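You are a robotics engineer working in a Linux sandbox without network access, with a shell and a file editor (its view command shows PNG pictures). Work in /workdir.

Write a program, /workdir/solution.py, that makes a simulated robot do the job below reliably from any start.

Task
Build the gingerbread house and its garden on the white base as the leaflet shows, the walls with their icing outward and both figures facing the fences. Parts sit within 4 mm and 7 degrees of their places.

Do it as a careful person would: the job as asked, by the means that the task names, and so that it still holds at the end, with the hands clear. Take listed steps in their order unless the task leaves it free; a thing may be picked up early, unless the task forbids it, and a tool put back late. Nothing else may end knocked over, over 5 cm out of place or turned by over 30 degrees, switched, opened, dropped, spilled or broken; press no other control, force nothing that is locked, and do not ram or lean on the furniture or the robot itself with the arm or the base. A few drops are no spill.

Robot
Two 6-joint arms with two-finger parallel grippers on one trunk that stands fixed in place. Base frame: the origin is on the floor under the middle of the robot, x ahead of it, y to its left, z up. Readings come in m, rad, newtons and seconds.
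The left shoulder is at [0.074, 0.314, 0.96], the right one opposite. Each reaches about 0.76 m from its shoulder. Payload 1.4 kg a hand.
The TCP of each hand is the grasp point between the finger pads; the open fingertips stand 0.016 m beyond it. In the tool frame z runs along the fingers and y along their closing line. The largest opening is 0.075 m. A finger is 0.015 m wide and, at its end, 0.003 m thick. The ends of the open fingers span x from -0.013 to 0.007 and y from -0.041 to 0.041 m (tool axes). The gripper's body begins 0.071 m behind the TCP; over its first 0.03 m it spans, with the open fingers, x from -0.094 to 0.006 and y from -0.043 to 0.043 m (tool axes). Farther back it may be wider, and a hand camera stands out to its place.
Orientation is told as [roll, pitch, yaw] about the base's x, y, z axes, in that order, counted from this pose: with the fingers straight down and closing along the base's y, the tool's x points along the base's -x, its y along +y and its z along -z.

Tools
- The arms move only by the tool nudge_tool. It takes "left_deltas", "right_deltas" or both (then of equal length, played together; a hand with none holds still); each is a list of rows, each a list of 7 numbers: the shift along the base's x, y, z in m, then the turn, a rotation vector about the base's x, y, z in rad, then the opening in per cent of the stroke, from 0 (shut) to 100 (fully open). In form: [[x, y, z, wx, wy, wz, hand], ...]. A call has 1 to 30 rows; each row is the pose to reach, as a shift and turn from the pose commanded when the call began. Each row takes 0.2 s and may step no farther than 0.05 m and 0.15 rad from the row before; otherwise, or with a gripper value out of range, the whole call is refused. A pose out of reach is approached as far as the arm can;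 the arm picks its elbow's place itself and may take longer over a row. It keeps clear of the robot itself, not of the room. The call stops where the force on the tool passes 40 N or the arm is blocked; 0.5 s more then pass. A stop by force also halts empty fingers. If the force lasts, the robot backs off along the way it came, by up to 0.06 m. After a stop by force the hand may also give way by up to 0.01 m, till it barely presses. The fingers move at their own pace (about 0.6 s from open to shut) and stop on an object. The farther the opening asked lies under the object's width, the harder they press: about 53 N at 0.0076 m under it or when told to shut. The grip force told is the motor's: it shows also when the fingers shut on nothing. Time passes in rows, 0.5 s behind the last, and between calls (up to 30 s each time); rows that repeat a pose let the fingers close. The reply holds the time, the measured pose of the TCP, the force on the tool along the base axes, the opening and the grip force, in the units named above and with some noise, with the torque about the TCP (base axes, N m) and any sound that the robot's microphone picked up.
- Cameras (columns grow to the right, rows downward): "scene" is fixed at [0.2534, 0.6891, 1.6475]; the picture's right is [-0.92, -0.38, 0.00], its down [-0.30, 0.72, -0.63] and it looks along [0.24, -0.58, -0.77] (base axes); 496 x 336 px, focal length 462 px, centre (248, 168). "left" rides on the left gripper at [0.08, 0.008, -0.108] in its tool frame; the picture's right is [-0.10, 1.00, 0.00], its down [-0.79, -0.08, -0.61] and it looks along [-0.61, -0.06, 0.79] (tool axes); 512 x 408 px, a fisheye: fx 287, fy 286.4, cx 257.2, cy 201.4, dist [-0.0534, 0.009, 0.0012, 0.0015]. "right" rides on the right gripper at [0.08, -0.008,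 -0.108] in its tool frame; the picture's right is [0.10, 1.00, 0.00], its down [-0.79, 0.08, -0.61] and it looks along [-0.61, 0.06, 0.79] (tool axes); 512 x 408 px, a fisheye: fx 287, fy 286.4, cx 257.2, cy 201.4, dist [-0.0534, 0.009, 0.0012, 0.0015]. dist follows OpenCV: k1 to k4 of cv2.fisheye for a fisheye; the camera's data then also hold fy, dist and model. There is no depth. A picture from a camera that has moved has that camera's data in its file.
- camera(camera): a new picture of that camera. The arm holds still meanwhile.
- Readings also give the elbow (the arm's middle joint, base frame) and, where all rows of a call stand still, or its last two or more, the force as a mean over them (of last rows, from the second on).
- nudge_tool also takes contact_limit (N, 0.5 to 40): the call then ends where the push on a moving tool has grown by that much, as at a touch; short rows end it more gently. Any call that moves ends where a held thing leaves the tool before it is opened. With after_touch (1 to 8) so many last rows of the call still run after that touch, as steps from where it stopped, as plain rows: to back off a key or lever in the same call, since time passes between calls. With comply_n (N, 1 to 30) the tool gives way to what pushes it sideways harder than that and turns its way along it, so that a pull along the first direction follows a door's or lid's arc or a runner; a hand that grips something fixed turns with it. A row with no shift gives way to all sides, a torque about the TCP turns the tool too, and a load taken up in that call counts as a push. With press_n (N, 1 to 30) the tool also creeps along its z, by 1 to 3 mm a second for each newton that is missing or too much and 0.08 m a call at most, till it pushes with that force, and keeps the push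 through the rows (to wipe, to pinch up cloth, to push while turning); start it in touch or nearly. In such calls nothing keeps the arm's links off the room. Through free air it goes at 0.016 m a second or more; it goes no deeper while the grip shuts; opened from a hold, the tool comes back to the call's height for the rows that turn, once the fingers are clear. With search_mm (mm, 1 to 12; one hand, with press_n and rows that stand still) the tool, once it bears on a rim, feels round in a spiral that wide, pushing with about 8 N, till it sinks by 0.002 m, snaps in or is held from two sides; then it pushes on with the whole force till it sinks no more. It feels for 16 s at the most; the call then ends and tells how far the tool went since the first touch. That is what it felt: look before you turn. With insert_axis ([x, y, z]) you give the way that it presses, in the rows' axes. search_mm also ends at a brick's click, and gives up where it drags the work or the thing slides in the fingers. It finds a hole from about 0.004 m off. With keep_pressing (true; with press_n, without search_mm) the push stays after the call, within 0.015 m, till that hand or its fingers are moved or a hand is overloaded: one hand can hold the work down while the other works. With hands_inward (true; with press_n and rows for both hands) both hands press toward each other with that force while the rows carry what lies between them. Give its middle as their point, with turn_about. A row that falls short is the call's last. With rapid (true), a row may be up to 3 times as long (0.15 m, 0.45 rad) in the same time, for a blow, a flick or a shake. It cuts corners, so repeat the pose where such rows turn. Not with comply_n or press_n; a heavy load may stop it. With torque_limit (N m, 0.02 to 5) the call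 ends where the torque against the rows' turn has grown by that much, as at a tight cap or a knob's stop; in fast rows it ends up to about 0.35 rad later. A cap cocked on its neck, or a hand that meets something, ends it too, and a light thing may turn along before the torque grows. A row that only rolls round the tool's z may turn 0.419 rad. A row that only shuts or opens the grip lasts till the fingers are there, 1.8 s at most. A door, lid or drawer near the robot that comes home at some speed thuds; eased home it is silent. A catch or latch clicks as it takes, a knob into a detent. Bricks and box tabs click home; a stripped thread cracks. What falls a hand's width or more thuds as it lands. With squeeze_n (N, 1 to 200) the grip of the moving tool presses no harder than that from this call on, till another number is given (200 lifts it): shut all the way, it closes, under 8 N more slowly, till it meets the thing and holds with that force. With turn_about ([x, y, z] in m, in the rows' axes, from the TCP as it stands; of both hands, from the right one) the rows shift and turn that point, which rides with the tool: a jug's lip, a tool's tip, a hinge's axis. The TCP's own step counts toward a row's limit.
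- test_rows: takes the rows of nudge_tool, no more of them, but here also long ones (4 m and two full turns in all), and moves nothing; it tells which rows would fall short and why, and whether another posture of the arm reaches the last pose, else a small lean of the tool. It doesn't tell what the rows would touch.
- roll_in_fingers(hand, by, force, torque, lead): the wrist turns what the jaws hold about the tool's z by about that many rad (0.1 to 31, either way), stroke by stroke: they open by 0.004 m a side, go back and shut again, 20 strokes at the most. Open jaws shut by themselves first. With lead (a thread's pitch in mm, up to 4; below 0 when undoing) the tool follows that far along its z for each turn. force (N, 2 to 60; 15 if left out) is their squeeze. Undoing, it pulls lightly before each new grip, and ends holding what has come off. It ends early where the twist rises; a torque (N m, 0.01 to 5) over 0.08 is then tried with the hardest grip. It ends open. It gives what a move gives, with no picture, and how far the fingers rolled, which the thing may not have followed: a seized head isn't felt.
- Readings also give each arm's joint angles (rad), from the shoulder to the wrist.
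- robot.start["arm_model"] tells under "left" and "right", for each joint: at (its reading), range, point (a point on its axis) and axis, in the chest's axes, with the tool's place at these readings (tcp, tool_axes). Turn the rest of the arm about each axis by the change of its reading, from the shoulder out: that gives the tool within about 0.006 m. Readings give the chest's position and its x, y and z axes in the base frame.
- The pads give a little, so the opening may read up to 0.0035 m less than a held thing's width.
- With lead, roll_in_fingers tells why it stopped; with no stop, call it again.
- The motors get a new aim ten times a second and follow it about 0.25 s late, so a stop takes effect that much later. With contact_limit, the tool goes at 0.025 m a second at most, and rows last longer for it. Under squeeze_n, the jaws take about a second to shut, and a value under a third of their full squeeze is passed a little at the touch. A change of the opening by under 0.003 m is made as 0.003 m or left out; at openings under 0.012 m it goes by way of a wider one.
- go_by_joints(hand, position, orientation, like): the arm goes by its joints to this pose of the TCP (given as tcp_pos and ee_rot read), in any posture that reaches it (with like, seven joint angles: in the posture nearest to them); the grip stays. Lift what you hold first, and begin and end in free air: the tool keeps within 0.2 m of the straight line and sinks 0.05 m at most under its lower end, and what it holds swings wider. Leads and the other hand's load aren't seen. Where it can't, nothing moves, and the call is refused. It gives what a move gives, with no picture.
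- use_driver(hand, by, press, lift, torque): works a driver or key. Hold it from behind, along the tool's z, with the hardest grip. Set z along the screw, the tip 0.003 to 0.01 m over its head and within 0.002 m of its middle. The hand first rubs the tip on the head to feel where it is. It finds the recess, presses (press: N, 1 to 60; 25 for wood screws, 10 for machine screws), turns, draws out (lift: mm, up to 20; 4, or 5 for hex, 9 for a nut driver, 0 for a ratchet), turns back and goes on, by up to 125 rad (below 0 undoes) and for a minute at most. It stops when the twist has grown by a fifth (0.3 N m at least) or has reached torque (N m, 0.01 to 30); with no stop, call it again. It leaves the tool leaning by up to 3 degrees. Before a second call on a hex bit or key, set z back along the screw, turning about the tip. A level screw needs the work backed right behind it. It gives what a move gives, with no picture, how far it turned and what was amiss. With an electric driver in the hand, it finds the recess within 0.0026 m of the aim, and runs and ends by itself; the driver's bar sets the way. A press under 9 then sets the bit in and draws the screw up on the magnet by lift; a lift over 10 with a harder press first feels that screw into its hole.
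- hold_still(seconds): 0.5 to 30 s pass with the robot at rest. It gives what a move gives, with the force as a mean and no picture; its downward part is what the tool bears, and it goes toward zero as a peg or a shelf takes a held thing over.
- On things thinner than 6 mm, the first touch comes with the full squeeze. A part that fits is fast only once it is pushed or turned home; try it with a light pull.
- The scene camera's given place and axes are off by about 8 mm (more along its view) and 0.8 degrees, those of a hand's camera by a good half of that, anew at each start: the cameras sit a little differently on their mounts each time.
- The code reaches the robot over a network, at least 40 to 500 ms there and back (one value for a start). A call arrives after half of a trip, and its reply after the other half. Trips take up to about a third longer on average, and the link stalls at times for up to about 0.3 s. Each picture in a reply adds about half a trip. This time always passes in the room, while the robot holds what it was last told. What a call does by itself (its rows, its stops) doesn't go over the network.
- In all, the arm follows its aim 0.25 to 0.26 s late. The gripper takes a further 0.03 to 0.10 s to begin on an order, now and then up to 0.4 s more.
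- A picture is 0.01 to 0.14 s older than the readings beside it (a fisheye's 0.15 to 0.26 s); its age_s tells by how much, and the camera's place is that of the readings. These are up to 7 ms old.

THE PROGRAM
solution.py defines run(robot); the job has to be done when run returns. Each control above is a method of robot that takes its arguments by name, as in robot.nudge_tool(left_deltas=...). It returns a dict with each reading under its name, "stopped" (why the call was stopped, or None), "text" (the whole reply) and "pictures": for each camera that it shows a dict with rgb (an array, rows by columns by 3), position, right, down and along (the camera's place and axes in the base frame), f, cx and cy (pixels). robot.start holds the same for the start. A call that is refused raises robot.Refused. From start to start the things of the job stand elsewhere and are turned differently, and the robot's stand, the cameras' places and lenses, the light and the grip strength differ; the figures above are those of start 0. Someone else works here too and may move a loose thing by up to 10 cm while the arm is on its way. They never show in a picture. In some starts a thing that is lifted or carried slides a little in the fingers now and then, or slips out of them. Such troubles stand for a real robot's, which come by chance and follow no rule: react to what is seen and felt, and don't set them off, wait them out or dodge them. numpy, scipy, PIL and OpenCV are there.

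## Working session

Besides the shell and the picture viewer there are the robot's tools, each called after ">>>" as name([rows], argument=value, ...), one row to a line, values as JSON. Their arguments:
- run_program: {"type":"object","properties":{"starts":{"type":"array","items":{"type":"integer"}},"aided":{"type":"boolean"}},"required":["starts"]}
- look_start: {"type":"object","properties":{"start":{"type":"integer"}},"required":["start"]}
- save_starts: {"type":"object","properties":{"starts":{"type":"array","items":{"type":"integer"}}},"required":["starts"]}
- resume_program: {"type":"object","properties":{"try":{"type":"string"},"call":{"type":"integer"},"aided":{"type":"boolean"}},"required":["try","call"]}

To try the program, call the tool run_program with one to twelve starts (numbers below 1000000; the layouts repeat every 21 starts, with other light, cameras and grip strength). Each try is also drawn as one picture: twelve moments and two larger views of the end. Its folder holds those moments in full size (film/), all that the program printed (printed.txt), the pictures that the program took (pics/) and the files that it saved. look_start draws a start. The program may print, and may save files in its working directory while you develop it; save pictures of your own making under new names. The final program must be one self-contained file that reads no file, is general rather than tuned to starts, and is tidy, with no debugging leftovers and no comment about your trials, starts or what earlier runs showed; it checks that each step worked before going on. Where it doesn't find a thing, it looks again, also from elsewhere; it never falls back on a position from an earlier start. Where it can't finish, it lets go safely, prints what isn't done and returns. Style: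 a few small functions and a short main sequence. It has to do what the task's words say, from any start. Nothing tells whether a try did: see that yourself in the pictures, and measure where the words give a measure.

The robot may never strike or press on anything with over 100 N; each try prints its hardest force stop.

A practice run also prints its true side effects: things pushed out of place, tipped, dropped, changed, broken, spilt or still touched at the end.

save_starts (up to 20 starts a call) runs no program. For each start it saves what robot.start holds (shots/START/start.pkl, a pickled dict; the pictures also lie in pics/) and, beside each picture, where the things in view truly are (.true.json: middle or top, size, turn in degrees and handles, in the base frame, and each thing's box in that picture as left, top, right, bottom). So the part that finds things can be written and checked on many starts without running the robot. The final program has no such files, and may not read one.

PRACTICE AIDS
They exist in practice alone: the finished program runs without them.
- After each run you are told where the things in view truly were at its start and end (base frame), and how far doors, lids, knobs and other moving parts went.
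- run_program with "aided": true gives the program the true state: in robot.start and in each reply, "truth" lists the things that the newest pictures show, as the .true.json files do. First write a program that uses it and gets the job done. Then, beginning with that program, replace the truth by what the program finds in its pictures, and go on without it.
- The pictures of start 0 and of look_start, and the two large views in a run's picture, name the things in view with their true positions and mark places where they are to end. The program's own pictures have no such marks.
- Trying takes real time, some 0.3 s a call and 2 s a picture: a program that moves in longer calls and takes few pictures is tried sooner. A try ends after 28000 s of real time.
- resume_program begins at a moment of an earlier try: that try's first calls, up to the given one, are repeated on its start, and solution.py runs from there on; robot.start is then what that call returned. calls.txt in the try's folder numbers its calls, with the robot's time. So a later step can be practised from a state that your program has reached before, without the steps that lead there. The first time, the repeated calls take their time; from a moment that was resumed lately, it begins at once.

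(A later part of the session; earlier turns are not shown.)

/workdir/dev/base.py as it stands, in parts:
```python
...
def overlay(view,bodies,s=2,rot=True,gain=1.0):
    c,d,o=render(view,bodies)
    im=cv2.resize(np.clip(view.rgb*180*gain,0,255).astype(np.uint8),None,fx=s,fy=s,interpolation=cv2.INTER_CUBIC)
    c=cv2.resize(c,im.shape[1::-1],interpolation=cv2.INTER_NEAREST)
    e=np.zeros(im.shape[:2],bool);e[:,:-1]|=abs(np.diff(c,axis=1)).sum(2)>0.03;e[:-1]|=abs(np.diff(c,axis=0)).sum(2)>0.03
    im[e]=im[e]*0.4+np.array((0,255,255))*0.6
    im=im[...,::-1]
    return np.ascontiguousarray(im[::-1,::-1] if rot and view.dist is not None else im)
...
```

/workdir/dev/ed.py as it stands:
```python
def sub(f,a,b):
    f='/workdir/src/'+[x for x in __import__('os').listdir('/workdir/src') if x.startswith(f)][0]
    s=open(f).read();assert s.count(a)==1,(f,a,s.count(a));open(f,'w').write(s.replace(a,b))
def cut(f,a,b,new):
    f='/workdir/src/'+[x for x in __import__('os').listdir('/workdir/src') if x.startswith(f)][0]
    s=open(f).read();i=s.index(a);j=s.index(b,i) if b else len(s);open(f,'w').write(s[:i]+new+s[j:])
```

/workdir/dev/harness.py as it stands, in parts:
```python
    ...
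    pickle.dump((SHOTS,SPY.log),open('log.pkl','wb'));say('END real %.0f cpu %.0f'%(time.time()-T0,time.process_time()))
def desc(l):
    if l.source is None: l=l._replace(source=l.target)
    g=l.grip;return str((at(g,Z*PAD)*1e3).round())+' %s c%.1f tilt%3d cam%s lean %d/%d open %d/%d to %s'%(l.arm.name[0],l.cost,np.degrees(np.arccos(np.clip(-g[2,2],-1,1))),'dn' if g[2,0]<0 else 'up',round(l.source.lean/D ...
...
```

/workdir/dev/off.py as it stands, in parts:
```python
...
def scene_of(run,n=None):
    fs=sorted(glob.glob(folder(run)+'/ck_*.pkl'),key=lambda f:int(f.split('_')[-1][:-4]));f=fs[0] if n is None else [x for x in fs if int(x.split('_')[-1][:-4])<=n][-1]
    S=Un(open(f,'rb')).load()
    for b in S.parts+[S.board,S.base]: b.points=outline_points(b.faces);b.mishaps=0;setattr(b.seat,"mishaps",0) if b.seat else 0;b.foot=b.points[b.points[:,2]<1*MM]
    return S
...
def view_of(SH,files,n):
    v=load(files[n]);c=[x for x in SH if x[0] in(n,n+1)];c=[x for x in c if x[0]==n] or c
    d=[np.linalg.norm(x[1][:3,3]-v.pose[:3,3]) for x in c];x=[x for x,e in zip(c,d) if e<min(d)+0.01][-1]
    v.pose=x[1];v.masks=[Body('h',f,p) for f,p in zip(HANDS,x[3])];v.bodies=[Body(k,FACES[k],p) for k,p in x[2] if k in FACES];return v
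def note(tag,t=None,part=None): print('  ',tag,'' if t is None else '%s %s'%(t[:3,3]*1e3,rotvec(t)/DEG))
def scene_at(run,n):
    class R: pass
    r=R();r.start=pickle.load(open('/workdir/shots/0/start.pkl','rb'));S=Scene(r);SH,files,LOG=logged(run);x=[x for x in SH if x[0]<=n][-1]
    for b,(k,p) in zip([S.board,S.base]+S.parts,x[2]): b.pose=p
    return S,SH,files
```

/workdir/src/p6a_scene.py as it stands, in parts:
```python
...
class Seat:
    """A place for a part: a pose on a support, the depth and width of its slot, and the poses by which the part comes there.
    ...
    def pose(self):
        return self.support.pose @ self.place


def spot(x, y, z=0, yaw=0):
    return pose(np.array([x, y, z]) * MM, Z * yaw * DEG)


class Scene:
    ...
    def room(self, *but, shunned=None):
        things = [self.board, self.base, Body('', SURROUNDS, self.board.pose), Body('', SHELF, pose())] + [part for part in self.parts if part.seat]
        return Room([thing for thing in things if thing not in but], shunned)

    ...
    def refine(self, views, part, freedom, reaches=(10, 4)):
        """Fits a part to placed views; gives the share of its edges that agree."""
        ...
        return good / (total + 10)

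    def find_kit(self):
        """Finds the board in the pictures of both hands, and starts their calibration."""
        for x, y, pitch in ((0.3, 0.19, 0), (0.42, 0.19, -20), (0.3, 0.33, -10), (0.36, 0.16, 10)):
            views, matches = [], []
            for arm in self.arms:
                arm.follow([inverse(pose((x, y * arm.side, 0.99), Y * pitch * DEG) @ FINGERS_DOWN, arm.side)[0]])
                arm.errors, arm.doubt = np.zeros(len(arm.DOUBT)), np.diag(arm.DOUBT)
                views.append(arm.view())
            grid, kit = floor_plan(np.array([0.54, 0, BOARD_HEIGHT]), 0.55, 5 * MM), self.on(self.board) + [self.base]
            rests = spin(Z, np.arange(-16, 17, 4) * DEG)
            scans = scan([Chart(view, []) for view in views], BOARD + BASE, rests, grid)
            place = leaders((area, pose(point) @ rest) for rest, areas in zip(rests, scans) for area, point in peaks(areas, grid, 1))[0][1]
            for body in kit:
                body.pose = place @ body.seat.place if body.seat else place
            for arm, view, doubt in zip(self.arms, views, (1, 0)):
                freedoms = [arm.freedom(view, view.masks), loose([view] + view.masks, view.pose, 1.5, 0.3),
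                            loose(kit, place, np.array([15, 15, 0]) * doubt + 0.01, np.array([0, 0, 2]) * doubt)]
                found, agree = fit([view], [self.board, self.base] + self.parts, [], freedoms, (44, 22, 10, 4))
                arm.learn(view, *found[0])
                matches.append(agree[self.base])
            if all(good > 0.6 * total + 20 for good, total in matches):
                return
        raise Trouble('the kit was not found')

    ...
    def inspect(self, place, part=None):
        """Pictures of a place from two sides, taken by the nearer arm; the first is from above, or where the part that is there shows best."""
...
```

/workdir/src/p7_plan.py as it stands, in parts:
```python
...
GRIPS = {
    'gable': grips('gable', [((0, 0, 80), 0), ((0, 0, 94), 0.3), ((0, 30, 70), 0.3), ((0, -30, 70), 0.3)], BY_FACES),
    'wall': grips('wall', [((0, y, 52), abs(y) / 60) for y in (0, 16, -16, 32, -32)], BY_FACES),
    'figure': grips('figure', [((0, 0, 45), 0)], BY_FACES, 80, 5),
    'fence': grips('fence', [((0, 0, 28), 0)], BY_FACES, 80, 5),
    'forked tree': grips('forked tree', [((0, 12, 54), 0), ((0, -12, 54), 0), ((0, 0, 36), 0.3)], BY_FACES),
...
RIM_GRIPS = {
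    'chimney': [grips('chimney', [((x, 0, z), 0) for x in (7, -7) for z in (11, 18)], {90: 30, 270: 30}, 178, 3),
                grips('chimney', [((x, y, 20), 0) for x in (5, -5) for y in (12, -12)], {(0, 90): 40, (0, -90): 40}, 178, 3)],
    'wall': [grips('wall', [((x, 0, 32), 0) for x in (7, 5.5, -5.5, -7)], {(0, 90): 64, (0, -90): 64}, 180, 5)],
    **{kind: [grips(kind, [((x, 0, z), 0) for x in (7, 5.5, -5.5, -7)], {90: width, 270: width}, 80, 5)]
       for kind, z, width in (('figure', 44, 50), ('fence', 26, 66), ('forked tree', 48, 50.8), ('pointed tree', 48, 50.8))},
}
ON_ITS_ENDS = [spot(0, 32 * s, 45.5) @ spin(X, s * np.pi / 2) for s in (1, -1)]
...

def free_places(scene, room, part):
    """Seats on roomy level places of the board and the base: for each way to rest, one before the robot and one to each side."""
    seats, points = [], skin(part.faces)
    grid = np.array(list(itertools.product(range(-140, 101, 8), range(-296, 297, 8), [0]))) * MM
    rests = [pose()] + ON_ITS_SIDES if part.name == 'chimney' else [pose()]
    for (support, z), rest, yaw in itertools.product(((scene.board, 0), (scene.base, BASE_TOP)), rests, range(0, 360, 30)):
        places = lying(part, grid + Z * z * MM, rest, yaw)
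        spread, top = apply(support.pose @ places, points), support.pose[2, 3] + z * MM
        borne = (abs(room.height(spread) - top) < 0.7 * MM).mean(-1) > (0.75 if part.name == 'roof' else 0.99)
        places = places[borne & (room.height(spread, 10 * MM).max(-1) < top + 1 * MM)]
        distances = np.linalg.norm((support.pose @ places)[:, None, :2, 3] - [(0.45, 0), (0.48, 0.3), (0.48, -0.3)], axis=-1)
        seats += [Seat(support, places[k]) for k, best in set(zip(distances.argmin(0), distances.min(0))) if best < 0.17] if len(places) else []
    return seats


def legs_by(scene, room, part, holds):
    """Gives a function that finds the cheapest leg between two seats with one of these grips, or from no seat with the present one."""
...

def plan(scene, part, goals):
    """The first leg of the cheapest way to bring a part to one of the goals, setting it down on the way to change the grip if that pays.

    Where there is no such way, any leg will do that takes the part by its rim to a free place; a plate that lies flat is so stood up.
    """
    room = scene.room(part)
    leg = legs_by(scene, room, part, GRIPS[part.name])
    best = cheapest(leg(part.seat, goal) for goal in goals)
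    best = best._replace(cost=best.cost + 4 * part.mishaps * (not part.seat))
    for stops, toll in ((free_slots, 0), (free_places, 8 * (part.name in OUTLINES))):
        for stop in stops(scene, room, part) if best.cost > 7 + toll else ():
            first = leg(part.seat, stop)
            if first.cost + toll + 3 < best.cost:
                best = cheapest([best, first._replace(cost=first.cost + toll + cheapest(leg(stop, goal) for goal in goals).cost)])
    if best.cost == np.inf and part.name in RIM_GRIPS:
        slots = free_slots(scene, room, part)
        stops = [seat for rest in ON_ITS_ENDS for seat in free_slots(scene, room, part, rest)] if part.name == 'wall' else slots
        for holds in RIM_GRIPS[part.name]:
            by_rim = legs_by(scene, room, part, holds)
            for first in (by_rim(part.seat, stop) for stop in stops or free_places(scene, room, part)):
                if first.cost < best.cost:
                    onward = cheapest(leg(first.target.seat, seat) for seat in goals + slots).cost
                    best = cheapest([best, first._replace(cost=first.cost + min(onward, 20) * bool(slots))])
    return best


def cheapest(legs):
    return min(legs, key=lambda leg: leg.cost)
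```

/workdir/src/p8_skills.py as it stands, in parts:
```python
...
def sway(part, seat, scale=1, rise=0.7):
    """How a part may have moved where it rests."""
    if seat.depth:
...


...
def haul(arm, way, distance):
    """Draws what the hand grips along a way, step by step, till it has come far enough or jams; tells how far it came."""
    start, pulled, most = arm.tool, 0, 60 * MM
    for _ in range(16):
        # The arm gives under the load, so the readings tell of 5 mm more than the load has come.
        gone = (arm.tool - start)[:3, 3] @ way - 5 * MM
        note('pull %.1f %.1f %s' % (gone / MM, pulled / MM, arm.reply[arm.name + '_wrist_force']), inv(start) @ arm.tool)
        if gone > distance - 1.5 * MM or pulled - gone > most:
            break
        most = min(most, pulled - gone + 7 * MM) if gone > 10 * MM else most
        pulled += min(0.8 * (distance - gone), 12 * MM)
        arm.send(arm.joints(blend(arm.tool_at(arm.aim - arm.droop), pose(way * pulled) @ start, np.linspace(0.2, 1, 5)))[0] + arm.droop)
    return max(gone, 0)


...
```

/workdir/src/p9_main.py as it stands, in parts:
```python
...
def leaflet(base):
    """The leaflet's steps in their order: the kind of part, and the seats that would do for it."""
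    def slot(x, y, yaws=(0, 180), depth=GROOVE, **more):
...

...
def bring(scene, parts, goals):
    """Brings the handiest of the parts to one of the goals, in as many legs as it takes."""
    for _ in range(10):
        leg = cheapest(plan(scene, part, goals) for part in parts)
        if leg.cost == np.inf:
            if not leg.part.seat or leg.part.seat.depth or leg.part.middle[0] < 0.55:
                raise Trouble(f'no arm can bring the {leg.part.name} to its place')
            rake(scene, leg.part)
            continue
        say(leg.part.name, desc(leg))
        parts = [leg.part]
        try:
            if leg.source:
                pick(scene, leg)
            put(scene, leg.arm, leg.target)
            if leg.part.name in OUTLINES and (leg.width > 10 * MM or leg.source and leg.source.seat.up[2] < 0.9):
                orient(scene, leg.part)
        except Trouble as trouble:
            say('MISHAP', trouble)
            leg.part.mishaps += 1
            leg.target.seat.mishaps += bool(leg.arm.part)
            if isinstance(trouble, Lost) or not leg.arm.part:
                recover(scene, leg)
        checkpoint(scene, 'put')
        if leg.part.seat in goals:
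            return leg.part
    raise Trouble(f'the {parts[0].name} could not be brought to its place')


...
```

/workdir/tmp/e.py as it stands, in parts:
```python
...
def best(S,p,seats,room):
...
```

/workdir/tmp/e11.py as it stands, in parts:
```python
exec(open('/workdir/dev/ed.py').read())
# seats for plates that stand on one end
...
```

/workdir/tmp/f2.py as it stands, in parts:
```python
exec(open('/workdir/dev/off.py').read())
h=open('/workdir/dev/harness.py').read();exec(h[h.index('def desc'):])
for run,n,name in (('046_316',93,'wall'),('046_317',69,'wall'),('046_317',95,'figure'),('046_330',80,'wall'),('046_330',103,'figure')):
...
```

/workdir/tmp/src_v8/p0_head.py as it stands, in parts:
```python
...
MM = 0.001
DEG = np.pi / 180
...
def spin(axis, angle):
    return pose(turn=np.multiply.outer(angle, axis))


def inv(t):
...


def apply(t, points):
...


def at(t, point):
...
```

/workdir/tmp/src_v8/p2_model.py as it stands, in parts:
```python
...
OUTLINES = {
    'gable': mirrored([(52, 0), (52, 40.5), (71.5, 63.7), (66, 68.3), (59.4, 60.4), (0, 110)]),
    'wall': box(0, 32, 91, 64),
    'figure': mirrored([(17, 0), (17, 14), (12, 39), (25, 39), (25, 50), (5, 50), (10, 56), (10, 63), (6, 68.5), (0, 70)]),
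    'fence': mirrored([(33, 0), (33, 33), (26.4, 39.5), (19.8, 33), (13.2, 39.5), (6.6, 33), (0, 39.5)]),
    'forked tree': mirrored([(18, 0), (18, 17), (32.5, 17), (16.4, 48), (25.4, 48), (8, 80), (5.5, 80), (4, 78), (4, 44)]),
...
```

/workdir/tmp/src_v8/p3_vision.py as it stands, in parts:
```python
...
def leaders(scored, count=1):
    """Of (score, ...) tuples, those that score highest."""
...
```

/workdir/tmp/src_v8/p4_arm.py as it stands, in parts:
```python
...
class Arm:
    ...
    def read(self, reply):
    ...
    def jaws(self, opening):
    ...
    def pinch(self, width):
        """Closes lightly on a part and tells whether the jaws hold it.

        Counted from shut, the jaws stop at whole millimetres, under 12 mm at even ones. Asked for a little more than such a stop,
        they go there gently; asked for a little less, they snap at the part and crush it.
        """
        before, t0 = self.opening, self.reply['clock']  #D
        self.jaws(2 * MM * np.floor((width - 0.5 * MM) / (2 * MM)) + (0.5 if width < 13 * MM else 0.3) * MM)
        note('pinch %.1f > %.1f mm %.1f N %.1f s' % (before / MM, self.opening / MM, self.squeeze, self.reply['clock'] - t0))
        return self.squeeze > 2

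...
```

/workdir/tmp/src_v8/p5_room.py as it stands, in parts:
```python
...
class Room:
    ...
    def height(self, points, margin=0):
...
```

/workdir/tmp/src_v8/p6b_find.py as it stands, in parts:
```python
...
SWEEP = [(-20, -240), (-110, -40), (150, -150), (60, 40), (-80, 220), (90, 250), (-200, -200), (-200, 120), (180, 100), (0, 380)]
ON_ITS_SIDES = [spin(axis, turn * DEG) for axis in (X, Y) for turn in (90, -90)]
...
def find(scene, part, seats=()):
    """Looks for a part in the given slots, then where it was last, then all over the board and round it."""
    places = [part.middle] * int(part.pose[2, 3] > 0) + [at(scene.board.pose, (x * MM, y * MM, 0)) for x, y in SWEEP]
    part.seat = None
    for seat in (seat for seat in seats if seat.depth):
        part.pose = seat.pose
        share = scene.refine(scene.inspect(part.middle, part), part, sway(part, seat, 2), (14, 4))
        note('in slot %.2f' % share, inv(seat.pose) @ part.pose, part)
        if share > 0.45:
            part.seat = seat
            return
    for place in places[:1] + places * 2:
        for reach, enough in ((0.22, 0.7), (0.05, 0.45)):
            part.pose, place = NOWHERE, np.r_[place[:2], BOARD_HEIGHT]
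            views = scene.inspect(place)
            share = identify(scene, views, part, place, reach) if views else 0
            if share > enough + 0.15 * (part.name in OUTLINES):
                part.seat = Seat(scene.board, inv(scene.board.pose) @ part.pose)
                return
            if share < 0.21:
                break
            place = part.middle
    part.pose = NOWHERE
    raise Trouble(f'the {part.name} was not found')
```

View /workdir/tmp/v.png

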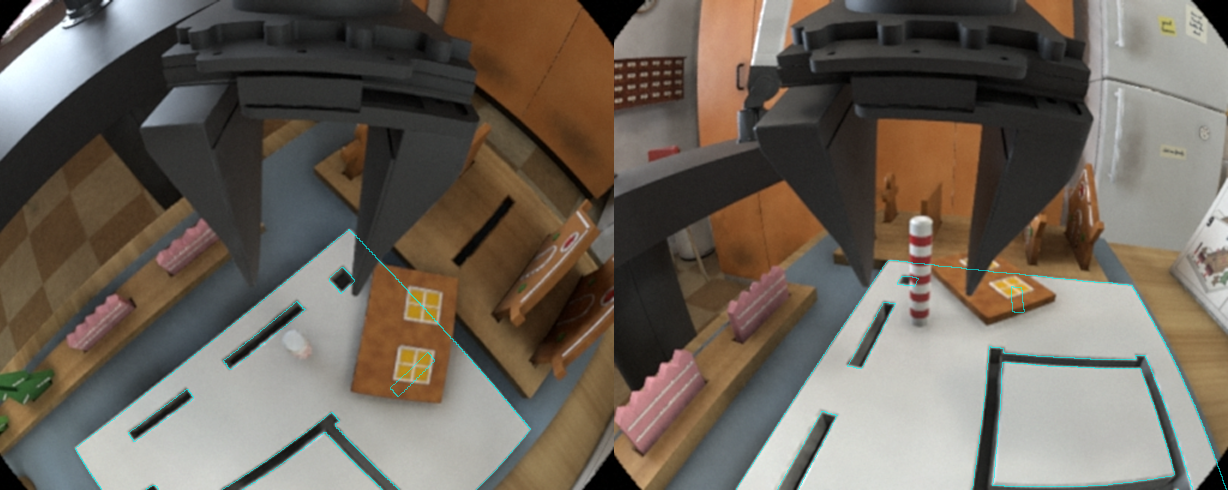

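```bash
cd /workdir && cat > tmp/e12.py <<'EOF'
exec(open('/workdir/dev/ed.py').read())
sub('p4',"self.jaws(2 * MM * np.floor((width - 0.5 * MM) / (2 * MM)) + (0.5 if width < 13 * MM else 0.3) * MM)",
 "self.jaws(MM * (2 * np.floor(width / MM / 2 - 0.25) + 0.5 if width < 13 * MM else np.floor(width / MM - 1.4) + 0.3))")
sub('p7',"{(0, 90): 64, (0, -90): 64}","{(0, 90): 63, (0, -90): 63}")
sub('p7',"('figure', 44, 50), ('fence', 26, 66), ('forked tree', 48, 50.8), ('pointed tree', 48, 50.8)","('figure', 44, 50), ('fence', 26, 65), ('forked tree', 48, 50), ('pointed tree', 48, 50)")
cut('p6b','def find','    for place in places[:1]','''def stands_at(scene, part, seat):
    """Whether a part stands on a seat, upright or leaning; it is left in the pose that fits best."""
    part.pose = seat.pose
    views, tried = scene.inspect(part.middle, part), []
    for lean in (0, 12, -12):
        part.pose = seat.pose @ spin(seat.axes[:3, 1], lean * DEG * bool(seat.depth))
        tried.append((scene.refine(views, part, sway(part, seat, 2 if seat.depth else 6), (14 if seat.depth else 40, 8, 4)), part.pose))
        note('in slot %.2f' % tried[-1][0], inv(seat.pose) @ part.pose, part)
    share, part.pose = leaders(tried)[0]
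    return share > 0.45


def find(scene, part, seats=()):
    """Looks for a part in the given slots, then where it was last, then all over the board and round it."""
    places = [part.middle] * int(part.pose[2, 3] > 0) + [at(scene.board.pose, (x * MM, y * MM, 0)) for x, y in SWEEP]
    part.seat = None
    for seat in seats:
        if seat.depth and stands_at(scene, part, seat):
            part.seat = seat
            return
''')
sub('p6b',"""                part.seat = Seat(scene.board, inv(scene.board.pose) @ part.pose)
""","""                points = apply(part.pose, part.points)
                sunken = np.clip(scene.room().height(points) - points[:, 2], 0, 2 * MM).max() * (part.name in OUTLINES)
                part.seat = Seat(scene.board, inv(scene.board.pose) @ pose(Z * sunken) @ part.pose)
""")
EOF
python3 tmp/e12.py; cat > tmp/f4.py <<'EOF'
exec(open('/workdir/dev/off.py').read())
S,SH,files=scene_at('046_326',144);ns=sorted(n for n in files if 140<n<=144);print(ns)
views=[view_of(SH,files,n) for n in ns];part=[p for p in S.parts if p.name=='wall' and abs(at(inv(S.board.pose),p.middle)[0]+.09)<.03][0];part.seat=None
for p in S.parts[11:]: p.seat=Seat(S.board,pose())
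S.inspect=lambda *a:views
print(stands_at(S,part,Seat(S.board,spot(-90,245),10,10)))
cv2.imwrite('/workdir/tmp/v.png',np.hstack([overlay(v,[part],1.2) for v in views]))
S,SH,files=scene_at('046_316',113);ns=sorted(n for n in files if 107<n<=114)
views=[view_of(SH,files,n) for n in ns];part=S.parts[10];S.inspect=lambda *a:views
print(stands_at(S,part,Seat(S.board,inv(S.board.pose)@pose((.445,-.0344,.774)))))
EOF
python3 tmp/f4.py
```

```text
[142, 144]
   in slot 0.80 [ 1.6 -0.8  1.1] [  0.4 -12.8  -0. ]
   in slot 0.19 [-1.8  1.6  2.3] [-0.1 17.  -0.2]
   in slot 0.82 [ 1.4 -0.7  1.1] [  0.4 -12.7   0.1]
True
   in slot 0.74 [ 0.4  0.4 -0.7] [ 0.1 -0.  -2.5]
   in slot 0.74 [ 0.4  0.4 -0.7] [ 0.1 -0.  -2.5]
   in slot 0.74 [ 0.4  0.4 -0.7] [ 0.1 -0.  -2.5]
True
```

View /workdir/tmp/v.png

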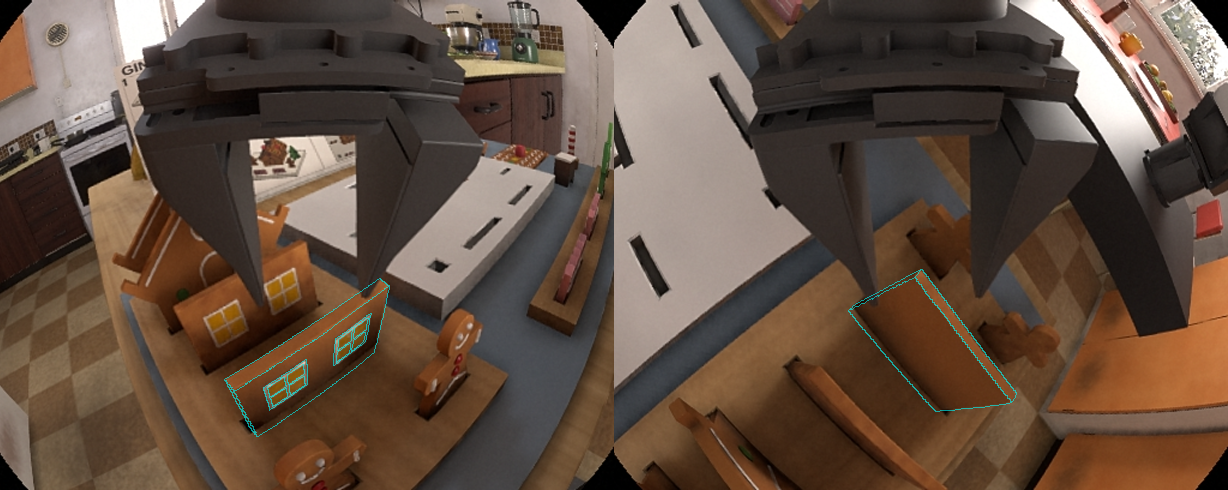

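```bash
cd /workdir && cat > tmp/e13.py <<'EOF'
exec(open('/workdir/dev/ed.py').read())
sub('p6b',"""    for seat in seats:
        if seat.depth and stands_at(scene, part, seat):
            part.seat = seat
            return
""","""    for seat in seats:
        if (seat.depth or part.name not in ('roof', 'chimney') and seat.up[2] > 0.9) and stands_at(scene, part, seat):
            part.seat = seat
            return
""")
sub('p6b',"Looks for a part in the given slots, then","Looks for a part on the given seats, then")
sub('p6b',"    for lean in (0, 12, -12):\n        part.pose = seat.pose @ spin(seat.axes[:3, 1], lean * DEG * bool(seat.depth))\n        tried.append((scene.refine(views, part, sway(part, seat, 2 if seat.depth else 6), (14 if seat.depth else 40, 8, 4)), part.pose))",
"    for lean in (0, 12, -12) if seat.depth else (0,):\n        part.pose = seat.pose @ spin(seat.axes[:3, 1], lean * DEG)\n        tried.append((scene.refine(views, part, sway(part, seat, 2), (14, 8, 4)), part.pose))")
EOF
python3 tmp/e13.py; cat > tmp/f5.py <<'EOF'
exec(open('/workdir/dev/off.py').read())
h=open('/workdir/dev/harness.py').read();exec(h[h.index('def desc'):])
for run,n,name in (('046_316',93,'wall'),('046_317',69,'wall'),('046_317',95,'figure'),('046_330',80,'wall'),('046_318',59,'wall')):
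    S=scene_of(run,n);part=[p for p in S.parts if p.name==name and p.seat and not p.seat.depth][0];part.seat=None
    points = apply(part.pose, part.points);sunken = np.clip(S.room().height(points) - points[:, 2], 0, 2 * MM).max()
    part.seat=Seat(S.board,inv(S.board.pose)@pose(Z*sunken)@part.pose)
    l=plan(S,part,leaflet(S.base)[2 if name=='wall' else 9][1]);print(run,name,'%.1f'%(sunken*1e3),desc(l)+' %.1f %.1f'%(l.source.cost,l.target.cost) if l.cost<np.inf else None)
EOF
python3 tmp/f5.py
```

```text
046_316 wall 1.9 None
046_317 wall 2.0 [ 7.  0. 32.] r c12.3 tilt 89 camup lean 0/0 open 74/74 to [67. 44.] 5.7 0.0
046_317 figure 1.8 None
046_330 wall 0.6 None
046_318 wall 0.9 [ 7.  0. 32.] r c13.7 tilt 89 camup lean 0/0 open 74/74 to [ 67. -45.] 6.2 0.8
```

```bash
cd /workdir && cat > tmp/e14.py <<'EOF'
exec(open('/workdir/dev/ed.py').read())
sub('p7',"def free_places(scene, room, part):","def free_places(scene, room, part, flat=False):")
sub('p7',"    rests = [pose()] + ON_ITS_SIDES if part.name == 'chimney' else [pose()]\n","    rests = ON_ITS_SIDES[2:] if flat else [pose()] + ON_ITS_SIDES * (part.name == 'chimney')\n")
sub('p7',"(0.75 if part.name == 'roof' else 0.99)","(0.75 if flat or part.name == 'roof' else 0.99)")
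cut('p7','def plan(','def cheapest','''def first_leg(leg, part, goals, stops):
    """The first leg of the cheapest way to one of the goals; the part is set down on the way, at a toll, if a new grip pays."""
    best = cheapest(leg(part.seat, goal) for goal in goals)
    best = best._replace(cost=best.cost + 4 * part.mishaps * (not part.seat))
    for places, toll in stops:
        for stop in places() if best.cost > 7 + toll else ():
            first = leg(part.seat, stop)
            if first.cost + toll + 3 < best.cost:
                best = cheapest([best, first._replace(cost=first.cost + toll + cheapest(leg(stop, goal) for goal in goals).cost)])
    return best


def plan(scene, part, goals):
    """How to begin bringing a part to one of the goals.

    Where the usual grips can't, it is first taken by its rim: the chimney to any free place, a plate that lies flat to a slot.
    """
    room = scene.room(part)
    leg = legs_by(scene, room, part, GRIPS[part.name])
    slots, places = (functools.partial(seats, scene, room, part) for seats in (free_slots, free_places))
    best = first_leg(leg, part, goals, [(slots, 0), (places, 8 * (part.name in OUTLINES))])
    if best.cost < np.inf or part.name not in RIM_GRIPS:
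        return best
    if part.name == 'chimney':
        interim, stops = places(), []
    else:
        onward, stops = goals + slots(), [(lambda: places(flat=True), 12)]
        interim = slots(ON_ITS_ENDS[0]) + slots(ON_ITS_ENDS[1]) if part.name == 'wall' else slots()
        interim = [seat for seat in interim if any(leg(seat, goal).cost < 12 for goal in onward)]
    return cheapest([best] + [first_leg(legs_by(scene, room, part, holds), part, interim, stops) for holds in RIM_GRIPS[part.name] if interim])


''')
sub('p9',"if leg.part.name in OUTLINES and (leg.width > 10 * MM or leg.source and leg.source.seat.up[2] < 0.9):","if leg.part.name in OUTLINES and leg.target.seat.depth and (leg.width > 10 * MM or leg.source and leg.source.seat.up[2] < 0.9):")
EOF
python3 tmp/e14.py; sed -i "s/print(run,name,'%.1f'%(sunken\*1e3),/print(run,name,'%.0f'%time.process_time(),l.target.seat.up,/; s/('046_318',59,'wall')/('046_318',59,'wall'),('046_330',103,'figure')/" tmp/f5.py; python3 tmp/f5.py
```

```text
046_316 wall 31 [-1.  0.  0.] [-7.  0. 32.] l c29.1 tilt 90 camdn lean 0/0 open 74/74 to [-60. 100.] 3.1 2.8
046_317 wall 49 [0. 1. 0.] [ 7.  0. 32.] r c9.0 tilt 89 camup lean 0/0 open 74/74 to [67. 44.] 5.7 0.0
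046_317 figure 76 [1. 0. 0.] [ 7.  0. 44.] r c28.8 tilt 80 camdn lean 0/0 open 70/70 to [  12. -171.] 2.8 2.5
046_330 wall 96 [-1.  0.  0.] [-7.  0. 32.] l c27.9 tilt 90 camdn lean 0/0 open 74/74 to [-56. -96.] 0.7 3.9
046_318 wall 106 [0. 1. 0.] [ 7.  0. 32.] r c10.4 tilt 89 camup lean 0/0 open 74/74 to [ 67. -45.] 6.2 0.8
046_330 figure 123 [1. 0. 0.] None
```

```bash
cd /workdir && ls runs | tail -5 && cat dev/mk.sh && wc -l src/* && cat dev/m9.py
```

```text
046_start321
046_start326
046_start329
046_start330
046_start333
#!/bin/bash
# usage: dev/mk.sh main.py  -> solution.py = sources + harness + main
cd /workdir; (echo "import os; os.environ['OMP_NUM_THREADS']=os.environ['OPENBLAS_NUM_THREADS']='1'"; cat src/p*.py; echo; echo 'cv2.setNumThreads(1)'; cat dev/harness.py "$1") > solution.py; python3 -c "import ast;ast.parse(open('/workdir/solution.py').read())"
   83 src/p0_head.py
   42 src/p1_kin.py
  149 src/p2_model.py
  300 src/p3_vision.py
  193 src/p4_arm.py
   81 src/p5_room.py
  188 src/p6a_scene.py
   86 src/p6b_find.py
  187 src/p7_plan.py
  315 src/p8_skills.py
  139 src/p9_main.py
 1763 total
_run=run
def run(robot):
    robot=begin(robot)
    try: _run(robot);score(robot)
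    except Exception: say(traceback.format_exc())
    finally: finish()
```

```bash
cd /workdir && dev/mk.sh dev/m9.py && cat src/p7_plan.py
```

```text
# ---------------------------------------------------------------- choosing arm, grip and stops

LEANS = np.array([0] + [a * s for a in range(3, 34, 3) for s in (1, -1)]) * DEG
Grips = collections.namedtuple('Grips', 'tools widths costs')
Stance = collections.namedtuple('Stance', 'cost seat lean slant cage opening')
Leg = collections.namedtuple('Leg', 'cost part arm grip width source target')


def tool_on(point, yaw, tilt, pitch=0):
    """The tool's pose with the pads' middle at a point, closing at a yaw and a pitch from the x axis and tilted about that line."""
    return spot(*point, yaw) @ spin(Y, pitch * DEG) @ spin(X, tilt * DEG) @ FINGERS_DOWN @ spin(Z, np.pi / 2) @ pose(-Z * PAD)


def grips(kind, points, widths, most=80, step=10):
    """Ways to hold a part, from points with their costs, yaws (or yaws and pitches) with the part's width there, and the greatest tilt."""
    found, outline = [], outline_points(SHAPES[kind])
    for (point, cost), (line, width), tilt in itertools.product(points, widths.items(), range(-most, most + 1, step)):
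        yaw, *pitch = np.atleast_1d(line)
        tool = tool_on(point, yaw, tilt, *pitch)
        x, _, z = apply(inv(tool), outline).T
        if ((z > -55 * MM) | (x > 15 * MM) & (z > -85 * MM)).all():
            found.append((tool, width * MM, cost + 0.6 * (tilt / 60) ** 2 + 0.1 * tool[2, 0] + (width - min(widths.values())) / 4))
    return Grips(*map(np.array, zip(*found)))


BY_FACES = {0: THICK, 180: THICK}
GRIPS = {
    'gable': grips('gable', [((0, 0, 80), 0), ((0, 0, 94), 0.3), ((0, 30, 70), 0.3), ((0, -30, 70), 0.3)], BY_FACES),
    'wall': grips('wall', [((0, y, 52), abs(y) / 60) for y in (0, 16, -16, 32, -32)], BY_FACES),
    'figure': grips('figure', [((0, 0, 45), 0)], BY_FACES, 80, 5),
    'fence': grips('fence', [((0, 0, 28), 0)], BY_FACES, 80, 5),
    'forked tree': grips('forked tree', [((0, 12, 54), 0), ((0, -12, 54), 0), ((0, 0, 36), 0.3)], BY_FACES),
    'pointed tree': grips('pointed tree', [((0, y * s, z), cost) for y, z, cost in ((18, 53, 0), (21, 26, 0.5)) for s in (1, -1)], BY_FACES),
    'stick': grips('stick', [((0, 0, 52), 0)], dict.fromkeys(range(0, 360, 20), 12), 60),
    'roof': grips('roof', [((0, 0, 18.5), 0)], dict.fromkeys(range(0, 360, 15), 20), 48, 4),
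    'chimney': grips('chimney', [((0, 0, 25), 0)], {0: 26, 90: 30, 180: 26, 270: 30}, 176, 4),
}
RIM_GRIPS = {
    'chimney': [grips('chimney', [((x, 0, z), 0) for x in (7, -7) for z in (11, 18)], {90: 30, 270: 30}, 178, 3),
                grips('chimney', [((x, y, 20), 0) for x in (5, -5) for y in (12, -12)], {(0, 90): 40, (0, -90): 40}, 178, 3)],
    'wall': [grips('wall', [((x, 0, 32), 0) for x in (7, 5.5, -5.5, -7)], {(0, 90): 63, (0, -90): 63}, 180, 5)],
    **{kind: [grips(kind, [((x, 0, z), 0) for x in (7, 5.5, -5.5, -7)], {90: width, 270: width}, 80, 5)]
       for kind, z, width in (('figure', 44, 50), ('fence', 26, 65), ('forked tree', 48, 50), ('pointed tree', 48, 50))},
}
ON_ITS_ENDS = [spot(0, 32 * s, 45.5) @ spin(X, s * np.pi / 2) for s in (1, -1)]


def sunk(seat, lean):
    """How high above its seat a leaning plate comes to rest in the slot."""
    reach = (seat.width - THICK * MM * np.cos(lean)) / np.tan(max(abs(lean), 1e-3)) - THICK * MM / 2 * np.sin(abs(lean)) + 1 * MM
    return max(0, seat.depth - reach) if lean else 0


def cages(arm, part, seat, tools, lean):
    """For each grip, the least leaning pose within reach whose open fingers stand on both sides of the upright plate, and that opening."""
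    found, openings, points = np.zeros_like(tools), np.full(len(tools), np.inf), skin(part.faces)
    for more in np.radians([20, 16, 12, 8, 4, 0]):
        pivots = pose(at(tools, Z * PAD))
        leaning = pivots @ spin(Y, lean + np.sign(lean) * more) @ inv(pivots) @ tools
        x, y, z = np.moveaxis(apply(inv(leaning), points), -1, 0)
        between = (z < 18 * MM) & (x < 10 * MM) & (x > 1.2 * z - 28 * MM)
        low, high = np.where(between, y, 1).min(1), np.where(between, y, -1).max(1)
        leaning = leaning @ pose(np.outer((low + high) / 2, Y))
        good = (arm.joints(seat.pose @ leaning)[1] > (1 * MM if more < 20 * DEG else -4 * MM)) & (high - low < STROKE - 20 * MM)
        found[good], openings[good] = leaning[good], (high - low)[good] + 18 * MM
    return found, openings


def slants(part, seat, taking, width):
    """The poses, on its seat, that a part may take in the fingers: leaning in its slot, or turned by the closing jaws; each with a toll."""
    if width < 10 * MM and seat.up[2] > 0.9 and 0 < seat.depth <= GROOVE * MM and part.name in OUTLINES:
        return [(lean, seat.above(sunk(seat, lean)) @ spin(Y, lean), (lean / (9 * DEG)) ** 2 + 0.3 * (bool(lean) + taking * (sunk(seat, lean) / MM) ** 2))
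                for lean in LEANS]
    middle = pose(part.points.mean(0))
    turns = (0, 10, -10, 20, -20, 30, -30) if part.name == 'chimney' and taking else (0,)
    return [(0, middle @ spin(seat.up, turn * DEG) @ inv(middle), (turn / 12) ** 2) for turn in turns]


def stances(arm, room, part, seat, taking=False, holds=None):
    """For each of the grips (by default, for the present one) how the part is best held at this seat."""
    slack = 10 * MM * (not holds and len(seat.way) > 1)
    holds = holds or Grips(inv(arm.hold)[None], np.array([arm.opening]), np.zeros(1))
    best = [Stance(np.inf, seat, *[None] * 4)] * len(holds.tools)
    for lean, slant, toll in slants(part, seat, taking, holds.widths[0]):
        turned, costs = pose(-seat.up * sunk(seat, lean)) @ slant, np.array([stance.cost for stance in best])
        q, leeway = arm.joints(seat.pose @ np.array([slant] + [place @ turned for place in seat.way])[:, None] @ holds.tools)
        leeway[1] += slack
        k = np.nonzero((leeway.min(0) > -4 * MM) & (costs > toll + 0.2))[0]
        if not len(k):
            continue
        wide = np.minimum(holds.widths[k] + 20 * MM, STROKE - 1 * MM) + 0.035 * gap(slant, pose())[1]
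        cage, opening = cages(arm, part, seat, holds.tools[k], lean) if lean else (slant @ holds.tools[k], wide)
        k, cage, opening = (values[opening < STROKE] for values in (k, cage, opening))
        if not len(k):
            continue
        free, spare = arm.joints(seat.pose @ np.array([cage, cage @ BACK]))
        clear = np.minimum(room.clearance(arm_points(arm, q[:, k], holds.widths[k])).min(0), room.clearance(arm_points(arm, free, opening)).min(0))
        spare = np.minimum(spare.min(0), leeway.min(0)[k])
        cost = toll + np.interp(clear / MM, (-0.1, 0, 2, 4, 6, 10), (1e3, 9.5, 4, 1.5, 0.5, 0)) + np.interp(spare / MM, (-4, -3.9, 0, 4, 12), (1e3, 16, 1.6, 0.4, 0))
        for i in np.nonzero(cost < np.minimum(costs[k], 100))[0]:
            best[k[i]] = Stance(cost[i], seat, lean, slant, cage[i], opening[i])
    return best


def free_slots(scene, room, part, rest=pose()):
    """Seats in the empty slots of the base and the racks that the part fits into."""
    points = apply(rest, skin(part.faces))
    foot = np.ptp(apply(rest, part.points)[apply(rest, part.points)[:, 2] < 1 * MM], axis=0) / MM
    slots = [(support, spot(x, y, z, yaw + 90 * (dx > dy)), depth, min(dx, dy))
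             for support, slots, z, depth in ((scene.base, BASE_SLOTS, BASE_TOP - GROOVE, GROOVE), (scene.board, RACK_SLOTS, 0, RACK_TOP))
             for x, y, dx, dy in slots for yaw in (0, 180) if 0 < min(dx, dy) - foot[0] < 4 and max(dx, dy) > foot[1] + 1]
    return [Seat(support, place @ rest, depth, width) for support, place, depth, width in slots
            if room.clearance(apply(support.pose @ place, points[points[:, 2] > (depth + 10) * MM])) > 5 * MM]


def free_places(scene, room, part, flat=False):
    """Seats on roomy level places of the board and the base: for each way to rest, one before the robot and one to each side."""
    seats, points = [], skin(part.faces)
    grid = np.array(list(itertools.product(range(-140, 101, 8), range(-296, 297, 8), [0]))) * MM
    rests = ON_ITS_SIDES[2:] if flat else [pose()] + ON_ITS_SIDES * (part.name == 'chimney')
    for (support, z), rest, yaw in itertools.product(((scene.board, 0), (scene.base, BASE_TOP)), rests, range(0, 360, 30)):
        places = lying(part, grid + Z * z * MM, rest, yaw)
        spread, top = apply(support.pose @ places, points), support.pose[2, 3] + z * MM
        borne = (abs(room.height(spread) - top) < 0.7 * MM).mean(-1) > (0.75 if flat or part.name == 'roof' else 0.99)
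        places = places[borne & (room.height(spread, 10 * MM).max(-1) < top + 1 * MM)]
        distances = np.linalg.norm((support.pose @ places)[:, None, :2, 3] - [(0.45, 0), (0.48, 0.3), (0.48, -0.3)], axis=-1)
        seats += [Seat(support, places[k]) for k, best in set(zip(distances.argmin(0), distances.min(0))) if best < 0.17] if len(places) else []
    return seats


def legs_by(scene, room, part, holds):
    """Gives a function that finds the cheapest leg between two seats with one of these grips, or from no seat with the present one."""
    options = functools.cache(lambda arm, seat, taking: stances(arm, room, part, seat, taking, holds))

    def leg(source, target):
        if not source:
            arm = next(arm for arm in scene.arms if arm.part is part)
            stance = stances(arm, room, part, target)[0]
            return Leg(stance.cost + 3 + 2 * target.mishaps, part, arm, inv(arm.hold), arm.opening, None, stance)
        legs = []
        for arm in scene.arms:
            taken = options(arm, source, True)
            given = options(arm, target, False) if min(stance.cost for stance in taken) < np.inf else taken
            costs = holds.costs + [a.cost + b.cost + 3 for a, b in zip(taken, given)] + scene.luck.uniform(0, min(part.mishaps, 2), len(taken))
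            k = costs.argmin()
            legs.append(Leg(costs[k] + 2 * target.mishaps, part, arm, holds.tools[k], holds.widths[k], taken[k], given[k]))
        return cheapest(legs)

    return leg


def first_leg(leg, part, goals, stops):
    """The first leg of the cheapest way to one of the goals; the part is set down on the way, at a toll, if a new grip pays."""
    best = cheapest(leg(part.seat, goal) for goal in goals)
    best = best._replace(cost=best.cost + 4 * part.mishaps * (not part.seat))
    for places, toll in stops:
        for stop in places() if best.cost > 7 + toll else ():
            first = leg(part.seat, stop)
            if first.cost + toll + 3 < best.cost:
                best = cheapest([best, first._replace(cost=first.cost + toll + cheapest(leg(stop, goal) for goal in goals).cost)])
    return best


def plan(scene, part, goals):
    """How to begin bringing a part to one of the goals.

    Where the usual grips can't, it is first taken by its rim: the chimney to any free place, a plate that lies flat to a slot.
    """
    room = scene.room(part)
    leg = legs_by(scene, room, part, GRIPS[part.name])
    slots, places = (functools.partial(seats, scene, room, part) for seats in (free_slots, free_places))
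    best = first_leg(leg, part, goals, [(slots, 0), (places, 8 * (part.name in OUTLINES))])
    if best.cost < np.inf or part.name not in RIM_GRIPS:
        return best
    if part.name == 'chimney':
        interim, stops = places(), []
    else:
        onward, stops = goals + slots(), [(lambda: places(flat=True), 12)]
        interim = slots(ON_ITS_ENDS[0]) + slots(ON_ITS_ENDS[1]) if part.name == 'wall' else slots()
        interim = [seat for seat in interim if any(leg(seat, goal).cost < 12 for goal in onward)]
    return cheapest([best] + [first_leg(legs_by(scene, room, part, holds), part, interim, stops) for holds in RIM_GRIPS[part.name] if interim])


def cheapest(legs):
    return min(legs, key=lambda leg: leg.cost)
```

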